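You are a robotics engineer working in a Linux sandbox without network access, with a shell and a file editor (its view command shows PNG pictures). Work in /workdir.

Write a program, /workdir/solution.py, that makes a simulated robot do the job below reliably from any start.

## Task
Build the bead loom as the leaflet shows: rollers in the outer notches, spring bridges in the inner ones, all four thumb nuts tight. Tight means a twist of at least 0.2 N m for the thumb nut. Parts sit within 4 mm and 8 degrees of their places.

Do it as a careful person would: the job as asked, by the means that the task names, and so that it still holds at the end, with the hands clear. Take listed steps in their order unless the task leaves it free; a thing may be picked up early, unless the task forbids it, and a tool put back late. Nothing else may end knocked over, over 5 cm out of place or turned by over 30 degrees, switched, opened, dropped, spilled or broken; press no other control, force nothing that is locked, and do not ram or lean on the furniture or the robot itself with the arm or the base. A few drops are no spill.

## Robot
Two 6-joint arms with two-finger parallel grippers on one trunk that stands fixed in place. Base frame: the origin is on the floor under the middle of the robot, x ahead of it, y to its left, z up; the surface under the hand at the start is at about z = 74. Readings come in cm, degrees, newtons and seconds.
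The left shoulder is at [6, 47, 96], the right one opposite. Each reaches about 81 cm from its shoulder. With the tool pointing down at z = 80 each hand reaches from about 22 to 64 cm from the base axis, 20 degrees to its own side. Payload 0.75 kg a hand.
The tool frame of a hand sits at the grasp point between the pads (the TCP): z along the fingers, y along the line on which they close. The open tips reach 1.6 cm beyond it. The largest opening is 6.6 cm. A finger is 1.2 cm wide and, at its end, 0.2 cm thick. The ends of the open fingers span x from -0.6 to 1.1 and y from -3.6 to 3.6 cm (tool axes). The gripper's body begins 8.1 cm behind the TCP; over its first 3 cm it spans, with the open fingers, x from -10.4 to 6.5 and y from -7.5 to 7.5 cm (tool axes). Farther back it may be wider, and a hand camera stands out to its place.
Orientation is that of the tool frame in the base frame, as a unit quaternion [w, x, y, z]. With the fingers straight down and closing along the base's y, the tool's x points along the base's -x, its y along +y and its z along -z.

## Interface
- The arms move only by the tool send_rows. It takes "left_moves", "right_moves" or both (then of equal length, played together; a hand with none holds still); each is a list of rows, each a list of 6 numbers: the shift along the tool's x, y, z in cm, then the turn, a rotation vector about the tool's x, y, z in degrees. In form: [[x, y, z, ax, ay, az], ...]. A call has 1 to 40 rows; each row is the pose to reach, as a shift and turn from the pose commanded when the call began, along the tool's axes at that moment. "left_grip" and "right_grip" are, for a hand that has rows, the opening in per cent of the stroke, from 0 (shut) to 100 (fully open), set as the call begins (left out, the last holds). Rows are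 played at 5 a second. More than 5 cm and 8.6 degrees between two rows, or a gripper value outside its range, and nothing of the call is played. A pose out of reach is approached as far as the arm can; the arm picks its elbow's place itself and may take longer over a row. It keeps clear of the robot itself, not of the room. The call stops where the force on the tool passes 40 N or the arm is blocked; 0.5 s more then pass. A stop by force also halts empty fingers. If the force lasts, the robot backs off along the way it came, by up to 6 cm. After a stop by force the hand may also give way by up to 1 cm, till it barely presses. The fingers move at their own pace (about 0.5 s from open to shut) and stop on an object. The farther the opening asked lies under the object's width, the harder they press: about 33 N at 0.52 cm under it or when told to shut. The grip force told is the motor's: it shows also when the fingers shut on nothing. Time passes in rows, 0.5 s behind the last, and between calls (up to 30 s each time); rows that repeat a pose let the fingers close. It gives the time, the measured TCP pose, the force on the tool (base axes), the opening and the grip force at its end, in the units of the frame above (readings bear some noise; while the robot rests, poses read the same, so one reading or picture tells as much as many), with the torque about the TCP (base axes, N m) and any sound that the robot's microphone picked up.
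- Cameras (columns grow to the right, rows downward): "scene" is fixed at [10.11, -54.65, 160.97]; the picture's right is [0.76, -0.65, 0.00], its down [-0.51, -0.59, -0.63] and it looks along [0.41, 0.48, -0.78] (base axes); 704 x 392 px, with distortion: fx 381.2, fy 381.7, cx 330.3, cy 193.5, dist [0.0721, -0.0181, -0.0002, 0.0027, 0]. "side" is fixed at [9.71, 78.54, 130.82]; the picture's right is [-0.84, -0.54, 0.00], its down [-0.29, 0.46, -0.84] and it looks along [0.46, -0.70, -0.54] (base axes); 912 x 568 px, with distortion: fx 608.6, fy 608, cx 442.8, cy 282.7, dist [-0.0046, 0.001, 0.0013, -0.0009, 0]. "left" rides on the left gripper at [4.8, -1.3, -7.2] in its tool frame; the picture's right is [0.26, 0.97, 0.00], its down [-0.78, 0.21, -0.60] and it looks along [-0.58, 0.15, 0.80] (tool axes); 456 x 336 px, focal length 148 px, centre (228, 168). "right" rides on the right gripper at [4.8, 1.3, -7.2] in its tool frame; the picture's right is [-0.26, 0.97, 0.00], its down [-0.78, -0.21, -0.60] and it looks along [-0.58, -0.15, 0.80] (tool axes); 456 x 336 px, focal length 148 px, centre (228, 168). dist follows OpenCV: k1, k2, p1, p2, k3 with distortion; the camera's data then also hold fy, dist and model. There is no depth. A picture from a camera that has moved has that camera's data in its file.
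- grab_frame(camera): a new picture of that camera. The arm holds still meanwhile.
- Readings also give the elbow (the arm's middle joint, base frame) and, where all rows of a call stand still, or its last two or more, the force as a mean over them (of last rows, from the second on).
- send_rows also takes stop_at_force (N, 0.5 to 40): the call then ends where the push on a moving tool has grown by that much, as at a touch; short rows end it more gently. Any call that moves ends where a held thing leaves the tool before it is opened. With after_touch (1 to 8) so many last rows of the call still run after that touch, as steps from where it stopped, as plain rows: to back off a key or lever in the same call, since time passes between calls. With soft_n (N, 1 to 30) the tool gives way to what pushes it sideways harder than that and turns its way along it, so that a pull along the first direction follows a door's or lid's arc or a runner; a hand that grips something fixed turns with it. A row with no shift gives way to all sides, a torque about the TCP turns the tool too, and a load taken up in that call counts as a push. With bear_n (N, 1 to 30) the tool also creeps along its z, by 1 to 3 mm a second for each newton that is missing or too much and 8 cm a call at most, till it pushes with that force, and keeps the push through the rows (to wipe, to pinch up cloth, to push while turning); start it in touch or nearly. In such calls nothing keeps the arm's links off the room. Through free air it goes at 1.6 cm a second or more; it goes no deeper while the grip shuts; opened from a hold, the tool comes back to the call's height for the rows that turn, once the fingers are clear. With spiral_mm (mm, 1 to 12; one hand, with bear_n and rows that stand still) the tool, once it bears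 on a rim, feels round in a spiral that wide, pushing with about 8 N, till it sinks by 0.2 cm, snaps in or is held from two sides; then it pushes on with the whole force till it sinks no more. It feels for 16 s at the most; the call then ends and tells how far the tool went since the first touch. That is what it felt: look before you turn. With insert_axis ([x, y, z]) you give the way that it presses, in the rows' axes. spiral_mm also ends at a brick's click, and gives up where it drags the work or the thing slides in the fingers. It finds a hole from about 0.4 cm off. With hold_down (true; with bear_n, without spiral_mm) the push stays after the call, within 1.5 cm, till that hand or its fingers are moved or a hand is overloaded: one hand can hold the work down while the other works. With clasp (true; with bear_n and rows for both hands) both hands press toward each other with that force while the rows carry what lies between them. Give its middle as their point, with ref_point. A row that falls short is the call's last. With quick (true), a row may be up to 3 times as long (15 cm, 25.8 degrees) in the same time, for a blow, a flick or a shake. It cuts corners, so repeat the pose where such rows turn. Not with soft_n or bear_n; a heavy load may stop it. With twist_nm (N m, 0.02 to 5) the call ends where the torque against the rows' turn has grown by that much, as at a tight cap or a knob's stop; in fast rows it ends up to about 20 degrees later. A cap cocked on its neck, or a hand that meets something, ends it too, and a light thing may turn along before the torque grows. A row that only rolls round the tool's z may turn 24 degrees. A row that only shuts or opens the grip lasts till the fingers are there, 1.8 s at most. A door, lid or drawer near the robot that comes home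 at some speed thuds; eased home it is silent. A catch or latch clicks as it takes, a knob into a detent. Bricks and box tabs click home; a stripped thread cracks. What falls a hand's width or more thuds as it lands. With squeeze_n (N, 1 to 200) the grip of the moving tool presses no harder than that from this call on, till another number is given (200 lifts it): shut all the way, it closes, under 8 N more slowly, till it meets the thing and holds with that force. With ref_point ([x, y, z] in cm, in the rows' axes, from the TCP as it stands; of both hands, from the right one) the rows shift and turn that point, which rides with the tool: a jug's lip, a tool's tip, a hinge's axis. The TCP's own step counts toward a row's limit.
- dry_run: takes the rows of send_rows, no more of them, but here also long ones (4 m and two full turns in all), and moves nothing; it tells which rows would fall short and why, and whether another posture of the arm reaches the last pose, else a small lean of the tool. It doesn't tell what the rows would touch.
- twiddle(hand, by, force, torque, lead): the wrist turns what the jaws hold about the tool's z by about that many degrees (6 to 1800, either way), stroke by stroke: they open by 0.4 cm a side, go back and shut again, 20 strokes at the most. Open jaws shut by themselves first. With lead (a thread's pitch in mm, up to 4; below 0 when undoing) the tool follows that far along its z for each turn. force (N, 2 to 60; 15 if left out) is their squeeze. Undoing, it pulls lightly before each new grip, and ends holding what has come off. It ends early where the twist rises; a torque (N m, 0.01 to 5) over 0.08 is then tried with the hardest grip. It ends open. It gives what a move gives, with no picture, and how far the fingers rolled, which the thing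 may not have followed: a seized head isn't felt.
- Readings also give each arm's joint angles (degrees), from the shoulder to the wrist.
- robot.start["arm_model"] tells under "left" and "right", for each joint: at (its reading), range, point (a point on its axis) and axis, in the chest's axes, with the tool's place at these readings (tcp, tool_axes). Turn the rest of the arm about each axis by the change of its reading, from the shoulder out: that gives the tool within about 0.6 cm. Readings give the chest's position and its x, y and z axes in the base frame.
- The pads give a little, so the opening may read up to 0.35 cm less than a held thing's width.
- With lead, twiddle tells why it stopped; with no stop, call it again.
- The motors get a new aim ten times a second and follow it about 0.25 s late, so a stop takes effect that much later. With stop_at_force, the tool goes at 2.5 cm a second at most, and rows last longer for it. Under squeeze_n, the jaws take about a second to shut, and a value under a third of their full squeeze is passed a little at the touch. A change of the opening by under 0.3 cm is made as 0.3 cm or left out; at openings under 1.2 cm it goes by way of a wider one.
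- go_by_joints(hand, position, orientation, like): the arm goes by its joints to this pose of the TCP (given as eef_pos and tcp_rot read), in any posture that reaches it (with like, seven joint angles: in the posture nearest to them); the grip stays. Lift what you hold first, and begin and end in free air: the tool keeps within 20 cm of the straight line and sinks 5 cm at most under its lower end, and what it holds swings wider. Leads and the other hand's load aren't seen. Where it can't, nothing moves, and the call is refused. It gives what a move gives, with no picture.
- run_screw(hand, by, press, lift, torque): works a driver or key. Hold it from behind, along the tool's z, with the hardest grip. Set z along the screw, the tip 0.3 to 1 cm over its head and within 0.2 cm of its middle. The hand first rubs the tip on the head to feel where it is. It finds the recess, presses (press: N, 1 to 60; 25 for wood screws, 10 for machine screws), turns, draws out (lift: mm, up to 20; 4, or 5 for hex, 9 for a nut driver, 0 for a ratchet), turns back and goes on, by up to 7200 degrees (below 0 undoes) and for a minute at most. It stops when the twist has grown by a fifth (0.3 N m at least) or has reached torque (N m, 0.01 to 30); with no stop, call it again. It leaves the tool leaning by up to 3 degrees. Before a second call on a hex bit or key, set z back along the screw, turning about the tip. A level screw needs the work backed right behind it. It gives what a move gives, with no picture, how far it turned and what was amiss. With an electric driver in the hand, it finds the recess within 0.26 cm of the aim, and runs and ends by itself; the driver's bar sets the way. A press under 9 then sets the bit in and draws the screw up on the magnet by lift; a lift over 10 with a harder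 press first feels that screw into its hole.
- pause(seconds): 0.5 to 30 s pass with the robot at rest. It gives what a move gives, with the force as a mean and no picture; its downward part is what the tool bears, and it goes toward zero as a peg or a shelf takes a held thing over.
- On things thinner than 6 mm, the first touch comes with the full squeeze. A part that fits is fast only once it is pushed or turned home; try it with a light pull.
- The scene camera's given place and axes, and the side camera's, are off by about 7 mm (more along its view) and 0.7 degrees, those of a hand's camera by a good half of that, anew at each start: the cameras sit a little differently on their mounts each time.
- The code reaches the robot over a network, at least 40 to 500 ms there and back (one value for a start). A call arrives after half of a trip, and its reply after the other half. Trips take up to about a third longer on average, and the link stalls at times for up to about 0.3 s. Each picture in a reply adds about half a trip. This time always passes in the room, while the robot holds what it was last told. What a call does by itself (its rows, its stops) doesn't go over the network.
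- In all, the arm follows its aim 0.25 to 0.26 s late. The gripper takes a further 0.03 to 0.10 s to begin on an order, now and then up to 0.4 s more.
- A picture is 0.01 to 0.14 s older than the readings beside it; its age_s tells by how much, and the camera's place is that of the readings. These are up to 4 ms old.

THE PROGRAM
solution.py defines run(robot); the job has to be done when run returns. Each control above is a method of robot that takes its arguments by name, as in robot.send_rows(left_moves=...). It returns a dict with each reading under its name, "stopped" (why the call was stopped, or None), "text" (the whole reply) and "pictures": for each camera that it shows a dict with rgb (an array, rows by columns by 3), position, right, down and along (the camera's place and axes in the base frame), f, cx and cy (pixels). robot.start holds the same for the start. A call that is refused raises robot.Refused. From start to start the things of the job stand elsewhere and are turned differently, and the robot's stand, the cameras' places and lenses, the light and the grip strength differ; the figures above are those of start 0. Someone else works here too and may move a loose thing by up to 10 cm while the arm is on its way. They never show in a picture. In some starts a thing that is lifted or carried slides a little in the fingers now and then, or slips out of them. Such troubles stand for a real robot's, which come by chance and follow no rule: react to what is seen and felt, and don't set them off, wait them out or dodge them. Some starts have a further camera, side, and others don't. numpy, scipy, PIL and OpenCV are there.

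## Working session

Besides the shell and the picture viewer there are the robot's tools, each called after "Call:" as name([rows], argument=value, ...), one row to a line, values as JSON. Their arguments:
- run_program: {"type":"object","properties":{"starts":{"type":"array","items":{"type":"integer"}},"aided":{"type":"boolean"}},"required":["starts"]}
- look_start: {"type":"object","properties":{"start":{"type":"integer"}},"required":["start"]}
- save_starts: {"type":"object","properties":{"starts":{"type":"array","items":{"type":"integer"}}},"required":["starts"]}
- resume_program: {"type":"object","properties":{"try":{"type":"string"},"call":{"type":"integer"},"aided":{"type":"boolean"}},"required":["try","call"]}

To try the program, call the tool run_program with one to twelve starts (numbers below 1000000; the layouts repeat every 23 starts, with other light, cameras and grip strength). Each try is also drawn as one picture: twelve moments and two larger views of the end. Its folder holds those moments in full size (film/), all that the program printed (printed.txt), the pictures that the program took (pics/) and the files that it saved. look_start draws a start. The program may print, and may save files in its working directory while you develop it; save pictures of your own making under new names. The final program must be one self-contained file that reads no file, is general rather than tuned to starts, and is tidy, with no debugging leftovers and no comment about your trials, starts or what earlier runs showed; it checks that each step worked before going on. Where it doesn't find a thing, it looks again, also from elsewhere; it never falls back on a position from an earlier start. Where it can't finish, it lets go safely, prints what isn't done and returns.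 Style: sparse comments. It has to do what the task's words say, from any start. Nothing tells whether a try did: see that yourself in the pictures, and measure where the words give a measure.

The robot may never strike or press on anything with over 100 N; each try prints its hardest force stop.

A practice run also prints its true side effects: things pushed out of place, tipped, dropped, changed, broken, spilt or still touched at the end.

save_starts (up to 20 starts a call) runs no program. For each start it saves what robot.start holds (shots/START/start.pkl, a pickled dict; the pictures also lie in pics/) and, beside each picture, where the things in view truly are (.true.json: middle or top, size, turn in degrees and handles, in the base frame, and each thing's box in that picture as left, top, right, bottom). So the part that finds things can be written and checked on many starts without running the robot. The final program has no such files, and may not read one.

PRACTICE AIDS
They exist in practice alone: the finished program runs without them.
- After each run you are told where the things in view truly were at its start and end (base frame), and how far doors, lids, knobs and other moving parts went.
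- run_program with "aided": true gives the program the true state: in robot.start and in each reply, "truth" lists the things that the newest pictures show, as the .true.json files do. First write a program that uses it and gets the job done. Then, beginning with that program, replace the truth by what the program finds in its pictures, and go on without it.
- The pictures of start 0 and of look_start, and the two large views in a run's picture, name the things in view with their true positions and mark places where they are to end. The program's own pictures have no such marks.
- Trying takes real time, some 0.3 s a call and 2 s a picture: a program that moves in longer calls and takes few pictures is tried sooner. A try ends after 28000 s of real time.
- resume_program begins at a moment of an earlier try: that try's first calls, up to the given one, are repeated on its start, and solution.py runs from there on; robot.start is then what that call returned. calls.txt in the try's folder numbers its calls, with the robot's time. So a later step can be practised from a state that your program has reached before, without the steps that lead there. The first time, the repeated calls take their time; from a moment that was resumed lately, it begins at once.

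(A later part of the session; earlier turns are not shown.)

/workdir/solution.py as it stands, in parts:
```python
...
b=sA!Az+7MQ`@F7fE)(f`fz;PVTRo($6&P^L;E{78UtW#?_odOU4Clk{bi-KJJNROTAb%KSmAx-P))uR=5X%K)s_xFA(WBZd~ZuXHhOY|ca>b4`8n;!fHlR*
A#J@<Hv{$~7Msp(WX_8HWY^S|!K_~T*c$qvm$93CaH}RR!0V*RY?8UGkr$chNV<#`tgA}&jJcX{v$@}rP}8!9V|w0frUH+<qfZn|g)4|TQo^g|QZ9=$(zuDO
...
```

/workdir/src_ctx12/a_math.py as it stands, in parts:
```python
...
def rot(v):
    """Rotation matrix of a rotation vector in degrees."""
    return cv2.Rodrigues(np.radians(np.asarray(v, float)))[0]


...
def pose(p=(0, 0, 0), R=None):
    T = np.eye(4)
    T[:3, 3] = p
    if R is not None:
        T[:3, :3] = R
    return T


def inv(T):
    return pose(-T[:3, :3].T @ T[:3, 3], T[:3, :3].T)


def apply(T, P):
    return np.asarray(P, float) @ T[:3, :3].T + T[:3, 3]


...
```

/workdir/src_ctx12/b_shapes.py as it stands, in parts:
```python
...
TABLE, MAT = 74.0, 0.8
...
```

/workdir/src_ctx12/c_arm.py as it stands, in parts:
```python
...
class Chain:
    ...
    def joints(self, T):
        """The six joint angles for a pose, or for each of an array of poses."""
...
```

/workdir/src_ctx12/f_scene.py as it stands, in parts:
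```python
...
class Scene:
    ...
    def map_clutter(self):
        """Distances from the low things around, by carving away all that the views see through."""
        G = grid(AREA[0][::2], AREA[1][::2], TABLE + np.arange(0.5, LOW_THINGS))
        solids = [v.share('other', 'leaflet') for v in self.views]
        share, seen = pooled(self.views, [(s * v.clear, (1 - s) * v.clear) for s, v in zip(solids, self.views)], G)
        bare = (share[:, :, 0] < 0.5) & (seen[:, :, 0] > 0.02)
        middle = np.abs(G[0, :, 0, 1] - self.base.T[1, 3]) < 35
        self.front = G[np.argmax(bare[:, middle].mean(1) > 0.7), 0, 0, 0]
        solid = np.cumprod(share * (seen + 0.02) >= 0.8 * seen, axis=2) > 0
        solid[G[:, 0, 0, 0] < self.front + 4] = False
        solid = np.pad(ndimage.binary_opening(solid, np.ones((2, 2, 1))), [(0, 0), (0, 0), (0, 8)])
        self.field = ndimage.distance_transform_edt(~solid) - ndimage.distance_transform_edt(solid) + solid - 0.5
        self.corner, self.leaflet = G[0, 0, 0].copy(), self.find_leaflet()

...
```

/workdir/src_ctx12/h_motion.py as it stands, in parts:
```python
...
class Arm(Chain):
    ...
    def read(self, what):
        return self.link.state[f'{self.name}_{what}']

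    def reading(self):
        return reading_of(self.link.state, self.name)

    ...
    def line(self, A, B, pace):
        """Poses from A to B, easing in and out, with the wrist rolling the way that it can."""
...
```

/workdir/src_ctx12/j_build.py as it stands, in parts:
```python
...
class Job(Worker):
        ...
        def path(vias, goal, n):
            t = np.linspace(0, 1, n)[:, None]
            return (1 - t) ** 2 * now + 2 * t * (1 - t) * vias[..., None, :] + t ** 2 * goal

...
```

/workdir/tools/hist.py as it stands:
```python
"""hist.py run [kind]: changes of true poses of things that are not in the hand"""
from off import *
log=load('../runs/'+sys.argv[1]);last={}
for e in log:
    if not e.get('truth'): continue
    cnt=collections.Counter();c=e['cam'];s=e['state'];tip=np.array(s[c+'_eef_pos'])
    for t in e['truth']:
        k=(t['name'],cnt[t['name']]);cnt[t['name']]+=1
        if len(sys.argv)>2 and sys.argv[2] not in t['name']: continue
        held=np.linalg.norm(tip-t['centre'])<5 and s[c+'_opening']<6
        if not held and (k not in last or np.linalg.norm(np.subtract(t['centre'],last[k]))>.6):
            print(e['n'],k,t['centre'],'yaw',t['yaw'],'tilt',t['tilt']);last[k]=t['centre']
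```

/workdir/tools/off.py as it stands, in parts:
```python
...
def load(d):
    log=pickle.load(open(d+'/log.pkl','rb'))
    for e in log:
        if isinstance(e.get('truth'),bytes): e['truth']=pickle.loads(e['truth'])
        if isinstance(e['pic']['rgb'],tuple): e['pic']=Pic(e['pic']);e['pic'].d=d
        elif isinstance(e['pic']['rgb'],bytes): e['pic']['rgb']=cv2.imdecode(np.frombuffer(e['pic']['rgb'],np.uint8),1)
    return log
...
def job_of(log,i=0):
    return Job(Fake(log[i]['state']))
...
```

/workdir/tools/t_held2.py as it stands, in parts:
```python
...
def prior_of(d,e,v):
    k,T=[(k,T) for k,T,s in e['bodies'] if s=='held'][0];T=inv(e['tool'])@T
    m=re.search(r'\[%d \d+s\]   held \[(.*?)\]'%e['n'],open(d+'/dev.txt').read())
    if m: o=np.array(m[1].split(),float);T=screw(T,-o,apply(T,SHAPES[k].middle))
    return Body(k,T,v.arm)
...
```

View /workdir/view/a.png

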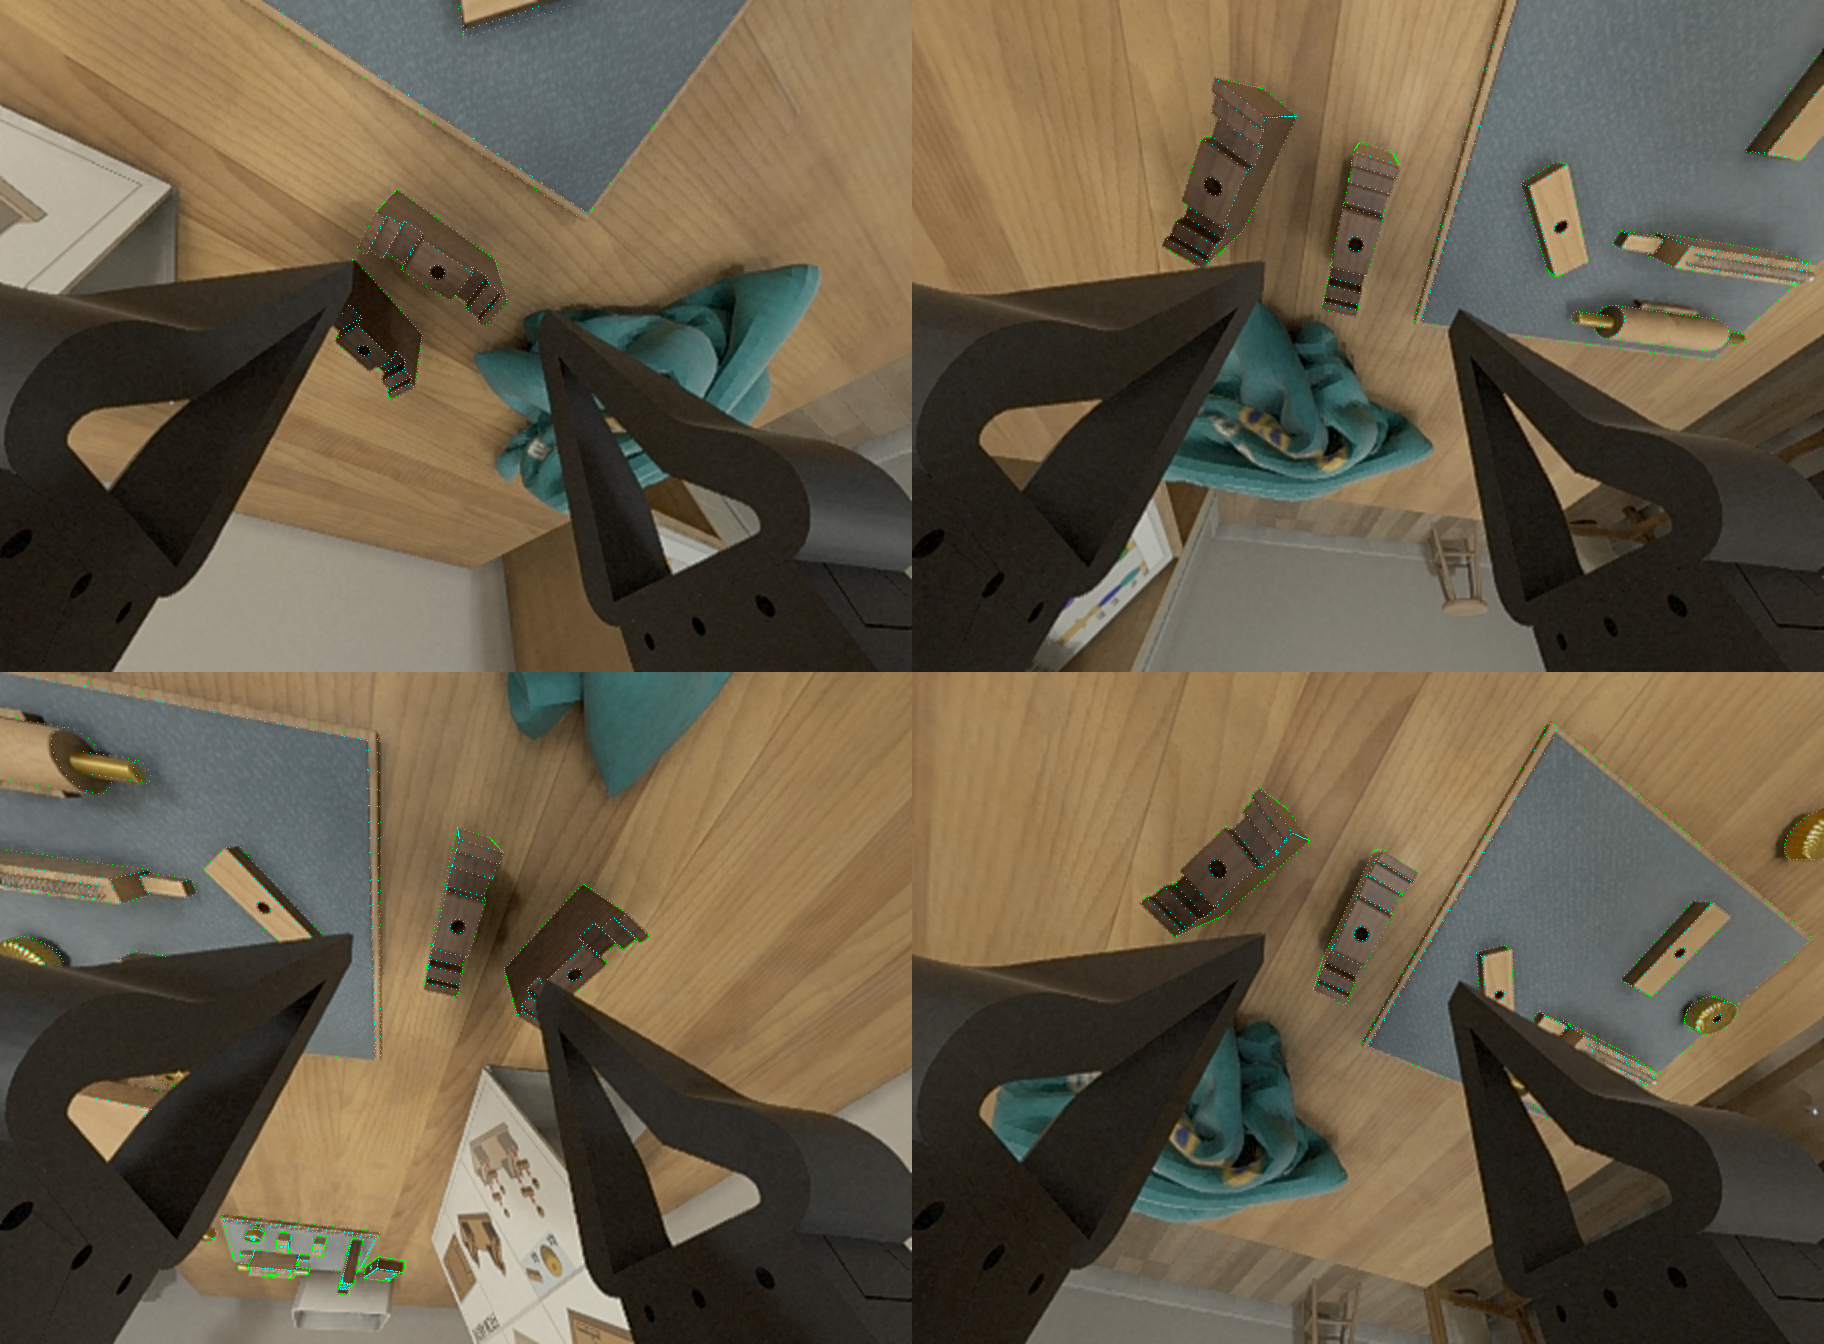

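```bash
cd /workdir/tools; cat th.py; cat > t_roll.py <<'E'
from off import *
kind=sys.argv[1]
for d in sorted(glob.glob('../runs/0[123][258]_*')):
    if d[8:11] not in('018','022','035') or not os.path.exists(d+'/log.pkl'): continue
    log=pickle.load(open(d+'/log.pkl','rb'));txt=open(d+'/dev.txt').read();line='';last=-9
    slips=[int(l[1:].split()[0]) for l in txt.split('\n') if 'left the tool' in l]
    for e in log:
        h=[T for k,T,s in (e.get('bodies') or []) if s=='held' and k==kind]
        if h:
            p=(inv(e['tool'])@h[0])[:3,3]
            if e['n']-last>12: line+='\n  %d:'%e['n']
            line+=' z%.2f o%.2f'%(p[2],e['state'][e['cam']+'_opening']);last=e['n']
            if e['n']+1 in slips: line+=' SLIP'
    print(d[8:],line.replace('\n',' |'))
E
python3 t_roll.py roller | cut -c1-200
```

```text
"""th.py run n0 n1: held part, believed vs true, in base axes"""
from off import *
log=load('../runs/'+sys.argv[1]);N={'cheek':'loom cheek','roller':'warp roller','bridge':'spring bridge','bar':'clamp bar','nut':'thumb nut'}
for e in log:
    if int(sys.argv[2])<=e['n']<=int(sys.argv[3]) and e.get('bodies'):
        h=[Body(k,T) for k,T,s in e['bodies'] if s=='held'];b=[t for t in e['truth'] if t['name']=='loom base']
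        if not h: continue
        h=h[0];B0=e['bodies'][0][1];c=[t for t in e['truth'] if t['name']==N[h.kind]]
        if not b or not c: continue
        B=pose([*b[0]['centre'][:2],TABLE],rot(Z*b[0]['yaw']));B=B@pose(R=rot(Z*(180*(B[:3,0]@B0[:3,0]<0))));w=apply(inv(B0),h.centre())
        t=min(c,key=lambda t:np.linalg.norm(apply(inv(B),t['centre'])-w))
        print(e['n'],h.kind,'believed',w.round(2),'true',apply(inv(B),t['centre']).round(2),'tilt',t['tilt'],'in hand',apply(inv(e['tool']),h.centre()).round(2))
018_start100 
018_start101  |  228: z1.31 o2.05 z1.33 o2.05 z1.33 o2.05 z1.33 o2.05 |  255: z1.48 o2.05 z1.48 o2.05 z1.48 o2.05 z1.48 o2.05
018_start102  |  276: z1.38 o2.07 z1.38 o2.07 z1.38 o2.07 z1.38 o2.07 |  353: z1.50 o2.07 z1.50 o2.07 z1.50 o2.07 z1.50 o2.04
018_start103  |  471: z1.31 o2.06 z1.31 o2.06 z1.31 o2.06 z1.31 o2.06 |  500: z1.52 o2.06 z1.52 o2.06 z1.52 o2.06 z1.52 o2.06
018_start104  |  265: z1.56 o2.07 z1.56 o2.07 z1.56 o2.07 z1.56 o2.07 |  295: z1.51 o2.07 z1.51 o2.07 z1.51 o2.07 z1.51 o2.07
018_start112  |  234: z1.38 o2.05 z1.38 o2.05 z1.38 o2.05 z1.38 o2.05 |  263: z1.34 o2.05 z1.34 o2.05 z1.34 o2.05 z1.34 o2.05
018_start114  |  300: z1.42 o2.04 z1.42 o2.04 z1.42 o2.04 z1.42 o2.07 |  328: z1.57 o2.07 z1.57 o2.07 z1.57 o2.07 z1.57 o2.07
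018_start92  |  318: z1.28 o2.05 z1.28 o2.05 z1.28 o2.05 z1.28 o2.05 |  349: z1.25 o2.05 z1.25 o2.05 z1.25 o2.05 z1.25 o2.05
018_start95  |  253: z1.45 o2.06 SLIP |  309: z1.47 o2.06 z1.47 o2.06 z1.47 o2.06 z1.45 o2.06 |  338: z0.93 o2.06 z0.93 o2.06 z0.93 o2.06 z0.93 o2.06
018_start99  |  525: z1.23 o2.06 z1.23 o2.06 z1.23 o2.06 z1.23 o2.06 |  597: z1.52 o2.06 z1.52 o2.06 z1.52 o2.06 z1.52 o2.06
022_start116  |  416: z1.47 o2.07 z1.47 o2.07 z1.47 o2.07 z1.47 o2.07 |  444: z1.37 o2.07 z1.49 o2.08 z1.49 o2.08 z1.49 o2.08
022_start117  |  250: z1.48 o2.07 z1.48 o2.07 z1.48 o2.07 z1.48 o2.07 |  337: z1.53 o2.05 z1.53 o2.05 z1.53 o2.05 z1.53 o2.05
022_start119  |  236: z1.47 o2.04 z1.47 o2.04 z1.47 o2.04 z1.47 o2.04 |  263: z1.50 o2.04 z1.50 o2.04 z1.50 o2.04 z1.50 o2.04
022_start120  |  309: z1.68 o2.04 z1.68 o2.04 z1.68 o2.04 z1.68 o2.06 |  342: z1.84 o2.00 z1.84 o2.00 z1.84 o2.00 z1.84 o2.00
022_start123 
022_start126  |  297: z1.55 o2.05 SLIP |  353: z1.42 o2.05 z1.42 o2.05 z1.42 o2.05 z1.42 o2.05 |  385: z1.50 o2.05 z1.50 o2.05 z1.50 o2.05 z1.50 o2.05 z1.50 o2.05 z1.50 o2.05
022_start130  |  245: z1.45 o2.05 z1.45 o2.05 z1.45 o2.05 z1.45 o2.05 |  273: z1.46 o2.05 z1.46 o2.05 z1.46 o2.05 z1.46 o2.05
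022_start131  |  242: z1.49 o2.05 z1.49 o2.05 z1.49 o2.05 z1.49 o2.05 |  272: z1.53 o2.05 z1.53 o2.05 z1.53 o2.05 z1.53 o2.05
022_start132  |  352: z1.34 o2.06 SLIP |  410: z1.32 o2.06 z1.32 o2.06 z1.32 o2.06 z1.32 o2.06 |  439: z1.60 o2.06 z1.60 o2.06 z1.60 o2.06 z1.60 o2.06
022_start133  |  242: z1.31 o2.05 z1.31 o2.05 z1.31 o2.05 z1.31 o2.05 |  269: z1.51 o2.05 z1.51 o2.05 z1.51 o2.05 z1.51 o2.05
022_start134  |  244: z1.43 o2.05 z1.43 o2.05 z1.43 o2.05 z1.43 o2.05 |  272: z1.63 o2.05 z1.63 o2.05 z1.63 o2.05 z1.63 o2.03
022_start136  |  244: z1.40 o2.08 z1.40 o2.08 z1.40 o2.08 z1.40 o2.08 |  272: z1.46 o2.08 z1.46 o2.08 z1.46 o2.08 z1.46 o2.08
035_start138  |  441: z1.20 o2.04 z1.20 o2.04 z1.20 o2.04 z1.20 o2.04 |  471: z1.55 o2.06 z1.55 o2.06 z1.55 o2.06 z1.55 o2.06
035_start141  |  297: z1.27 o2.05 z1.31 o2.05 z1.31 o2.05 z1.34 o2.05 z1.34 o2.05 z1.34 o2.05 z1.34 o2.05 z1.34 o2.05 |  335: z0.93 o2.05 z0.93 o2.05 z0.93 o2.05 z0.93 o2.05
035_start144  |  280: z1.33 o2.05 z1.33 o2.05 z1.33 o2.05 z1.33 o2.05 |  310: z1.23 o2.07 z1.23 o2.07 z1.23 o2.07 z1.23 o2.07
035_start145  |  587: z1.25 o2.05 z1.25 o2.05 z1.25 o2.05 z1.25 o2.05 |  618: z1.38 o2.05 z1.38 o2.05 z1.38 o2.05 z1.38 o2.05
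035_start146 
035_start147  |  235: z1.42 o2.05 z1.35 o2.07 z1.35 o2.07 z1.35 o2.07 |  264: z1.49 o2.05 z1.49 o2.05 z1.49 o2.05 z1.49 o2.05
035_start148  |  277: z1.21 o2.05 z1.21 o2.05 z1.21 o2.05 z1.21 o2.05 |  304: z1.44 o2.05 z1.44 o2.05 z1.44 o2.05 z1.44 o2.05
035_start149  |  294: z1.32 o2.07 z1.32 o2.07 z1.32 o2.07 z1.32 o2.07 |  326: z1.53 o2.04 z1.53 o2.04 z1.53 o2.04 z1.53 o2.04
035_start151  |  371: z1.39 o2.07 z1.39 o2.07 z1.39 o2.07 z1.39 o2.07 |  403: z1.37 o2.06 z1.37 o2.06 z1.37 o2.06 z1.37 o2.06
035_start158  |  251: z1.33 o2.07 z1.43 o2.07 z1.43 o2.07 z1.43 o2.07 |  281: z1.40 o2.07 z1.40 o2.07 z1.40 o2.07 z1.40 o2.07
035_start159  |  246: z1.54 o2.05 z1.54 o2.05 z1.54 o2.05 z1.54 o2.05 |  274: z1.49 o2.05 z1.49 o2.05 z1.49 o2.05 z1.49 o2.05
035_start160  |  387: z1.41 o2.04 SLIP |  442: z1.48 o2.04 z1.48 o2.04 z1.48 o2.08 z1.48 o2.08 z1.48 o2.08 z1.48 o2.08 z1.48 o2.08
```

```bash
cd /workdir/tools; cat > t_bar.py <<'E'
"""true yaw errors of the seated bars over time"""
from off import *
for d in sorted(sum([glob.glob('../runs/%s_*'%r) for r in sys.argv[1:]],[])):
    if not os.path.exists(d+'/log.pkl'): continue
    H=collections.defaultdict(list)
    for e in pickle.load(open(d+'/log.pkl','rb')):
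        T=pickle.loads(e['truth']) or [];b=[t for t in T if t['name']=='loom base']
        if not b: continue
        B=pose([*b[0]['centre'][:2],TABLE],rot(Z*b[0]['yaw']))
        for t in T:
            p=apply(inv(B),t['centre'])
            if t['name']=='clamp bar' and 6.8<p[2]<7.3:
                y=(t['yaw']-b[0]['yaw']+90)%180-90;h=H[tuple(np.sign(p[:2]))]
                if not h or abs(h[-1][1]-y)>1.5: h.append((e['n'],int(y)))
    print(d[8:],' | '.join(' '.join('%d:%d'%x for x in h) for h in H.values()))
E
python3 t_bar.py 018 022 035
```

```text
018_start100 
018_start101 368:0 | 399:1 | 442:0 | 521:0
018_start102 466:1 674:-2 948:0 | 497:-1 674:1 | 528:0 978:2 | 571:1
018_start103 598:1 | 633:1 944:5 1172:0 | 680:-1 1433:1 | 860:1
018_start104 395:1 764:-1 936:1 | 424:-1 936:1 | 458:0 530:-5 715:-3 740:-1 | 530:0
018_start112 352:-1 | 468:0 | 506:-2 | 600:0
018_start114 462:-1 | 495:-3 497:-1 | 547:0 | 822:1
018_start92 446:0 | 479:-2 | 584:1 | 655:4 657:1
018_start95 
018_start99 693:0 | 728:0 | 763:1 1049:-1 | 800:0
022_start116 674:-1 | 707:0 | 737:0 1220:2 | 768:-1
022_start117 442:0 | 474:3 477:0 | 510:0 | 558:1 755:-1
022_start119 379:3 382:0 | 416:0 | 454:-1 576:1 903:-1 | 485:-1
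022_start120 442:0 447:4 | 479:-1 717:1 | 508:-1 852:1 863:3 | 544:0
022_start123 
022_start126 489:0 | 521:1 927:-1 | 552:0 | 591:-1
022_start130 501:-1 | 532:1 | 565:0 | 601:2 607:0
022_start131 363:1 | 402:-3 467:-1 556:1 | 436:-1 | 467:0
022_start132 542:3 545:1 1030:3 | 576:-1 | 611:1 | 643:0 1039:3
022_start133 590:0 | 619:0 | 651:-1 1132:1 | 679:-1
022_start134 370:1 | 404:2 | 436:1 | 471:-2
022_start136 369:0 | 402:-1 | 434:-2 759:0 | 465:1
035_start138 574:4 576:1 | 610:3 613:1 | 643:0 1041:2 | 671:0
035_start141 525:-1 | 558:-1 629:1 849:-1 | 590:-1 | 624:4 626:1 629:-1 633:-6 748:-4
035_start144 420:0 | 509:-3 823:-1 | 544:0 | 574:-1
035_start145 715:0 | 751:-1 | 782:0 786:3 | 816:-1
035_start146 
035_start147 356:1 | 387:1 | 421:1 | 455:-3 458:0
035_start148 409:4 412:1 | 450:0 686:-2 | 482:-1 775:-3 | 514:0
035_start149 429:1 | 459:0 | 492:0 | 526:-4 528:-1
035_start151 504:0 | 540:0 544:6 | 574:0 | 662:0
035_start158 398:1 | 476:-1 | 509:-2 823:1 | 605:0
035_start159 364:0 | 398:-1 | 427:1 | 462:-1 661:1
035_start160 
```

```bash
cd /workdir; grep -h -B1 "SEATED bar" runs/0{22,35}_*/dev.txt | grep -v "^--" | paste - - | python3 -c "
import sys,re,numpy as np
A=[]
for l in sys.stdin:
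    m=re.search(r'seen bar \[(.*?)\]',l);t=re.search(r'\]\), (.*?),',l)
    if m and t: A.append((float(m[1].split()[5]),float(t[1])))
A=np.array(A);print(len(A),np.std(A[:,0]-A[:,1]));print(A[np.abs(A).max(1)>1.9].tolist())"; grep -A16 "^\[53[0-9].*take.*bar\|^\[51[0-9].*take.*bar" runs/035_start151/dev.txt | cut -c1-170 | head -24; grep -B3 -A1 "TROUBLE.*fell short" runs/035_start145/dev.txt | cut -c1-220;  grep -c "fell short" runs/035_*/dev.txt
```

```text
87 0.6755987249872414
[[3.69, 4.0], [-1.05, -2.0], [-1.51, -2.0], [-3.74, -6.0], [-1.59, -2.0], [2.73, 3.0], [5.28, 6.0], [-1.99, -2.0]]
[515 920s] take right bar tilt 1 cost 0 w 1.8 q [ 27. -56. 111.   0.  34. -35.]
[521 926s]   held [-0.01 -0.01  0.2  -0.68  1.31  0.44] support [70. 91.] fill 0.89 open 1.74
[523 931s]     misfit [-0.15  0.15  3.7  -0.2   0.17 -0.17] F [-1.6, -2.2, 0.9]
[530 939s]     misfit [-0.06 -0.11  2.08 -0.03  0.09 -0.08] F [-0.8, -0.1, 2.7]
[532 942s]     misfit [-0.04 -0.01  1.22  0.19  0.23  6.35] F [0.4, 1.0, 1.5]
[534 946s]     misfit [-0.06 -0.07  0.33 -0.04  0.08 -2.73] F [-0.3, -1.2, 4.5]
[535 948s]     misfit [-0.02 -0.09  0.29 -0.18  0.07 -0.21] F [-3.3, -5.3, 15.8]
[536 948s]     misfit [ 0.03 -0.01  0.36 -0.47 -0.11 -0.25] F [-3.3, -5.3, 15.8]
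[537 965s]   > send_rows {'bear_n': 6, 'spiral_mm': 4} | the right tool went since the first touch: [-0.17, -0.1, -0.51]
[538 966s]     misfit [ 0.03  0.14 -0.28 -0.17  0.4   0.  ] F [0.3, -10.3, 15.8]
[539 968s]     misfit [ 0.07  0.17 -0.41  0.01  0.24  0.17] F [0.2, -11.3, 26.1]
[540 968s]   held [ 0.19 -0.   -0.36 -0.02 -0.46 -0.16] support [78. 98.] fill 0.83 open 1.76
[540 968s]     misfit [-0.04  0.07 -0.04 -0.05 -0.36  0.29] F [0.2, -11.3, 26.1]
[546 977s]    seen bar [-0.01  0.05  0.03 -0.1  -0.15  5.28] 0.88 [37. 71.]
[546 977s] SEATED bar [-10.    4.8] truth (array([ 0.05, -0.05, -0.02]), 6.0, 0)
[546 977s] checkpoint
[551 988s] inspect bar [35.49 24.97 74.95] up [-0.    0.41  0.91] moved [0.16 1.55] fix [ 0.12 -0.13 -0.12 -0.13 -0.03 -0.22]
[357 662s] inspect cheek [76.57 22.46 76.73] up [0. 0. 1.] moved [  0.26 178.5 ] fix [-0.17  0.07 -0.03  0.27  0.05 -0.09]
[357 662s] take left cheek tilt 63 cost 30 w 1.8 q [-12.  -8.  33. -77.  27. 104.]
[361 669s]   > send_rows {} | left hand out of reach, approached as far as the arm can: row 5 (row 5: joint 2 at its end (1 is at the shoulder); short by 0.4 cm and 0.0 degrees)
[361 669s] TROUBLE the hand did not get there: it fell short
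[363 672s]    LAG left 2.7 2.1 cmd [-12. -18.  35. -66.  31.  88.] now [-12. -15.  35. -65.  30.  88.] sag [ 0.  -1.6  0.3 -0.9  0.2  1. ]
--
[412 764s] inspect cheek [76.69 22.47 76.74] up [-0. -0.  1.] moved [0.23 1.42] fix [-0.13  0.05 -0.06  0.24  0.05 -0.18]
[412 764s] take left cheek tilt 63 cost 24 w 1.8 q [-12.  -7.  31. -77.  27. 104.]
[415 769s]   > send_rows {} | left hand out of reach, approached as far as the arm can: row 4 (row 4: joint 2 at its end (1 is at the shoulder); short by 0.7 cm and 0.0 degrees)
[415 769s] TROUBLE the hand did not get there: it fell short
[461 846s] survey 16 base [ 36.09  -6.15 -79.29] stretch 54.6 front 29.0 [[36.0, -5.9, 101.0]] [ 0.1  0.3 -0.4 -2.  -1.8  3.8] [-0.8  0.4 -0.6  1.2  1.1  0.5]
--
[482 900s] inspect cheek [77.78 20.38 76.79] up [0. 0. 1.] moved [ 0.14 10.03] fix [-0.02  0.13  0.01  0.12  0.01  0.08]
[482 900s] take left cheek tilt 61 cost 18 w 1.8 q [-11.  -3.  21. -64.  33.  86.]
[484 904s]   > send_rows {} | left hand out of reach, approached as far as the arm can: row 1 (row 1: joint 2 at its end (1 is at the shoulder); short by 0.9 cm and 1.0 degrees)
[484 904s] TROUBLE the hand did not get there: it fell short
[530 980s] survey 16 base [ 36.11  -6.19 -79.29] stretch 54.7 front 28.0 [[36.0, -5.9, 101.0]] [ 0.   0.3 -0.4 -1.9 -1.8  3.7] [-0.8  0.3 -0.6  1.2  1.1  0.5]
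runs/035_start138/dev.txt:0
runs/035_start141/dev.txt:0
runs/035_start144/dev.txt:0
runs/035_start145/dev.txt:3
runs/035_start146/dev.txt:9
runs/035_start147/dev.txt:0
runs/035_start148/dev.txt:0
runs/035_start149/dev.txt:0
runs/035_start151/dev.txt:0
runs/035_start158/dev.txt:0
runs/035_start159/dev.txt:0
runs/035_start160/dev.txt:0
```

```bash
cd /workdir/tools; cat > t_lim.py <<'E'
from off import *
log=load('../runs/035_start145');J=job_of(log);m=log[0]['state']['arm_model']
for n in m: print(n,m[n]['at'],m[n]['range'])
A=[]
for d in ('035_start145','035_start146'):
  for e in load('../runs/'+d):
    a=J.arms[e['cam']=='right'];J.link.state=dict(e['state']);A.append(np.r_[a.joints(a.reading()),e['state'][e['cam']+'_joint angles']])
A=np.array(A);print(A[np.argsort(-A[:,1])[:5]].round(1));print(A[np.argsort(A[:,1])[:2]].round(1))
E
python3 t_lim.py; grep -v "misfit\|checkpoint\|  held\|LAG\|push err" ../runs/035_start145/dev.txt | sed -n '5,42p' | cut -c1-150; python3 hist.py ../runs/035_start145 cheek
```

```text
left [-30.01, 1.89, 0.0, 90.55, -0.14, 89.31, -29.95] [[-175.0, 175.0], [-104.0, 70.0], [0.0, 0.0], [2.0, 178.0], [-175.0, 175.0], [-105.0, 126.0], [-175.0, 175.0]]
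right [40.81, 8.12, 0.0, 89.82, 0.03, 83.1, 40.58] [[-175.0, 175.0], [-104.0, 70.0], [0.0, 0.0], [2.0, 178.0], [-175.0, 175.0], [-105.0, 126.0], [-175.0, 175.0]]
[[ -15.4  -12.1   37.6  -75.7   18.2   94.5   15.4   66.7    0.    48.9   75.9   18.2  -94.8]
 [ -39.9  -12.4   21.8    0.2   63.2    2.1   39.9   66.5    0.    33.    -0.3   63.3   -2.2]
 [ -32.4  -13.3   21.7   -6.6   78.    57.    32.5   65.6    0.    32.6    6.6   78.3  -57.1]
 [  -7.   -14.4   18.9   -5.2   84.2   76.9    7.1   64.3    0.    30.2    5.1   84.2  -76.9]
 [ -32.   -14.4   29.6  -29.7   69.7 -126.4   32.    64.3    0.    40.9   29.8   69.7  126.2]]
[[ 13.7 -97.4 115.5   3.2  76.2  13.9  13.6 -18.7   0.  126.8   3.2  76.2  13.8]
 [ 13.6 -97.4 115.6   3.4  76.3  13.7  13.7 -18.6   0.  126.9   3.3  76.4  13.8]]
[162 299s] survey 16 base [ 36.4   -5.93 -78.81] stretch 54.6 front 29.0 [[36.3, -5.7, 102.0]] [ 0.1  0.2 -0.3 -2.  -1.8  3.7] [-0.8  0.4 -0.6  1.2  1
[167 319s] inspect cheek [ 63.55 -32.8   77.49] up [-0.01  0.    1.  ] moved [0.15 0.69] fix [-0.14  0.06 -0.07 -0.17  0.16 -0.09]
[167 319s] take right cheek tilt 9 cost 0 w 1.8 q [ 11. -22.  37.   8.  69. -54.]
[187 366s]   > send_rows {'bear_n': 6, 'spiral_mm': 4} | the right tool went since the first touch: [-0.32, -0.17, -0.38]
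[198 379s]    seen cheek [-0.07  0.02  0.08 -0.62 -0.24  0.01] 0.94 [ 85. 201.]
[198 379s] SEATED cheek [10.  -4.8] truth (array([-0.03,  0.01, -0.05]), 1.0, 0)
[205 392s] inspect cheek [62.25 11.75 77.45] up [-0.  0.  1.] moved [  0.07 179.93] fix [-0.11 -0.03  0.16 -0.14 -0.28 -0.04]
[205 392s] take left cheek tilt 26 cost 24 w 1.8 q [-34. -20.  38.   7.  47.  51.]
[213 402s]    base True [0.13 0.57] support 53 147
[231 431s]    seen cheek [ 0.03  0.02  0.03 -0.06  0.88  0.55] 0.90 [ 92. 171.]
[231 431s] SEATED cheek [-10.   -4.8] truth (array([ 0.08, -0.1 , -0.05]), 0.0, 0)
[238 446s] inspect cheek [ 68.36 -49.73  75.26] up [-0.05  0.99 -0.15] moved [0.28 4.94] fix [-0.25 -0.   -0.16 -0.05 -0.49 -0.06]
[238 446s] take right cheek tilt 8 cost 17 w 4.97 q [ -3. -10.  20.   4.  73. 125.]
[242 453s] TROUBLE the fingers do not get down
[286 528s] survey 16 base [ 36.    -6.16 -79.24] stretch 54.6 front 28.0 [[36.0, -5.9, 101.0]] [-0.   0.2 -0.2 -2.  -1.9  3.6] [-0.7  0.3 -0.4  1.1  1
[291 548s] inspect cheek [ 68.25 -49.75  75.2 ] up [-0.05  0.99 -0.12] moved [0.13 3.52] fix [-0.31 -0.05 -0.13 -0.15 -0.39 -0.11]
[291 548s] take right cheek tilt 9 cost 17.907440328679446 w 4.97 q [ -4. -15.  30.   3.  68. 125.]
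[298 559s]   closed at 5.0 for 4.97
[300 560s] HANDOVER [42. -6. 91.] q [ 31. -50.  85.  82.  51.   4.] [-48. -41.  48. -25.  60. 149.] gap 0.2
[314 590s] set_down [43.  33.5 74. ] [0. 0. 1.] tilt 30
[324 612s] inspect cheek [42.7  33.58 76.68] up [-0. -0.  1.] moved [0.19 0.36] fix [-0.04 -0.02  0.02  0.03  0.41 -0.02]
[324 612s] take left cheek tilt 0 cost 0 w 1.8 q [-20. -52.  98.  -0.  44.  10.]
[352 651s]    seen cheek [ 0.02  0.05 -0.04 -0.21  0.39  0.36] 0.91 [ 97. 169.]
[352 651s] SEATED cheek [-10.    4.8] truth (array([ 0.03, -0.01, -0.05]), 0.0, 0)
[357 662s] inspect cheek [76.57 22.46 76.73] up [0. 0. 1.] moved [  0.26 178.5 ] fix [-0.17  0.07 -0.03  0.27  0.05 -0.09]
[357 662s] take left cheek tilt 63 cost 30 w 1.8 q [-12.  -8.  33. -77.  27. 104.]
[361 669s]   > send_rows {} | left hand out of reach, approached as far as the arm can: row 5 (row 5: joint 2 at its end (1 is at the shoulder); short
[361 669s] TROUBLE the hand did not get there: it fell short
[407 746s] survey 16 base [ 36.09  -6.16 -79.34] stretch 54.7 front 28.0 [[36.0, -5.9, 101.0]] [ 0.1  0.3 -0.4 -2.  -1.8  3.7] [-0.8  0.4 -0.5  1.2  1
[412 764s] inspect cheek [76.69 22.47 76.74] up [-0. -0.  1.] moved [0.23 1.42] fix [-0.13  0.05 -0.06  0.24  0.05 -0.18]
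[412 764s] take left cheek tilt 63 cost 24 w 1.8 q [-12.  -7.  31. -77.  27. 104.]
[415 769s]   > send_rows {} | left hand out of reach, approached as far as the arm can: row 4 (row 4: joint 2 at its end (1 is at the shoulder); short
[415 769s] TROUBLE the hand did not get there: it fell short
[461 846s] survey 16 base [ 36.09  -6.15 -79.29] stretch 54.6 front 29.0 [[36.0, -5.9, 101.0]] [ 0.1  0.3 -0.4 -2.  -1.8  3.8] [-0.8  0.4 -0.6  1.2  1
[467 866s] inspect cheek [76.67 22.53 76.72] up [ 0. -0.  1.] moved [0.26 1.39] fix [-0.17  0.03 -0.07  0.23  0.13 -0.16]
[477 891s] SHOVE True cheek [ 1.11 -2.02  0.03 -0.   -0.   19.27]
[482 900s] inspect cheek [77.78 20.38 76.79] up [0. 0. 1.] moved [ 0.14 10.03] fix [-0.02  0.13  0.01  0.12  0.01  0.08]
[482 900s] take left cheek tilt 61 cost 18 w 1.8 q [-11.  -3.  21. -64.  33.  86.]
4 ('loom cheek', 0) [62.0, 12.3, 77.5] yaw -90.0 tilt 0
4 ('loom cheek', 1) [76.1, 23.2, 76.7] yaw 112.0 tilt 0
4 ('loom cheek', 2) [63.8, -32.3, 77.5] yaw -116.0 tilt 0
4 ('loom cheek', 3) [68.8, -49.3, 75.3] yaw 52.0 tilt 95
196 ('loom cheek', 2) [33.2, -16.6, 78.2] yaw -78.0 tilt 0
229 ('loom cheek', 0) [29.3, 2.9, 78.2] yaw -79.0 tilt 0
305 ('loom cheek', 3) [43.1, -4.5, 92.6] yaw 155.0 tilt 45
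322 ('loom cheek', 3) [42.2, 33.9, 76.7] yaw -29.0 tilt 0
350 ('loom cheek', 3) [38.8, 4.8, 78.2] yaw -79.0 tilt 0
479 ('loom cheek', 1) [77.1, 20.9, 76.7] yaw 120.0 tilt 0
549 ('loom cheek', 1) [36.0, -7.0, 93.3] yaw 93.0 tilt 36
573 ('loom cheek', 1) [42.7, -14.7, 78.6] yaw -79.0 tilt 2
776 ('loom cheek', 2) [33.7, -17.0, 78.2] yaw -78.0 tilt 0
782 ('loom cheek', 0) [29.7, 2.3, 78.3] yaw -79.0 tilt 0
782 ('loom cheek', 3) [39.1, 4.2, 78.2] yaw -79.0 tilt 0
786 ('loom cheek', 1) [42.9, -15.4, 78.2] yaw -79.0 tilt 0
931 ('loom cheek', 0) [29.3, 3.1, 78.2] yaw -79.0 tilt 0
931 ('loom cheek', 1) [42.4, -14.7, 78.3] yaw -79.0 tilt 0
931 ('loom cheek', 2) [33.0, -16.4, 78.2] yaw -79.0 tilt 0
931 ('loom cheek', 3) [38.7, 4.9, 78.2] yaw -79.0 tilt 0
957 ('loom cheek', 0) [29.5, 3.7, 78.2] yaw -81.0 tilt 0
1166 ('loom cheek', 3) [39.3, 5.2, 78.2] yaw -81.0 tilt 0
1193 ('loom cheek', 0) [30.1, 3.9, 78.2] yaw -82.0 tilt 0
1211 ('loom cheek', 2) [32.9, -15.8, 78.2] yaw -82.0 tilt 0
1260 ('loom cheek', 2) [32.3, -16.2, 78.2] yaw -83.0 tilt 0
1268 ('loom cheek', 1) [41.7, -15.1, 78.2] yaw -83.0 tilt 0
1286 ('loom cheek', 0) [29.5, 3.5, 78.2] yaw -84.0 tilt 0
1286 ('loom cheek', 2) [31.7, -16.3, 78.2] yaw -84.0 tilt 0
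1286 ('loom cheek', 3) [39.0, 4.5, 78.2] yaw -83.0 tilt 0
1294 ('loom cheek', 1) [40.9, -15.5, 78.2] yaw -84.0 tilt 0
```

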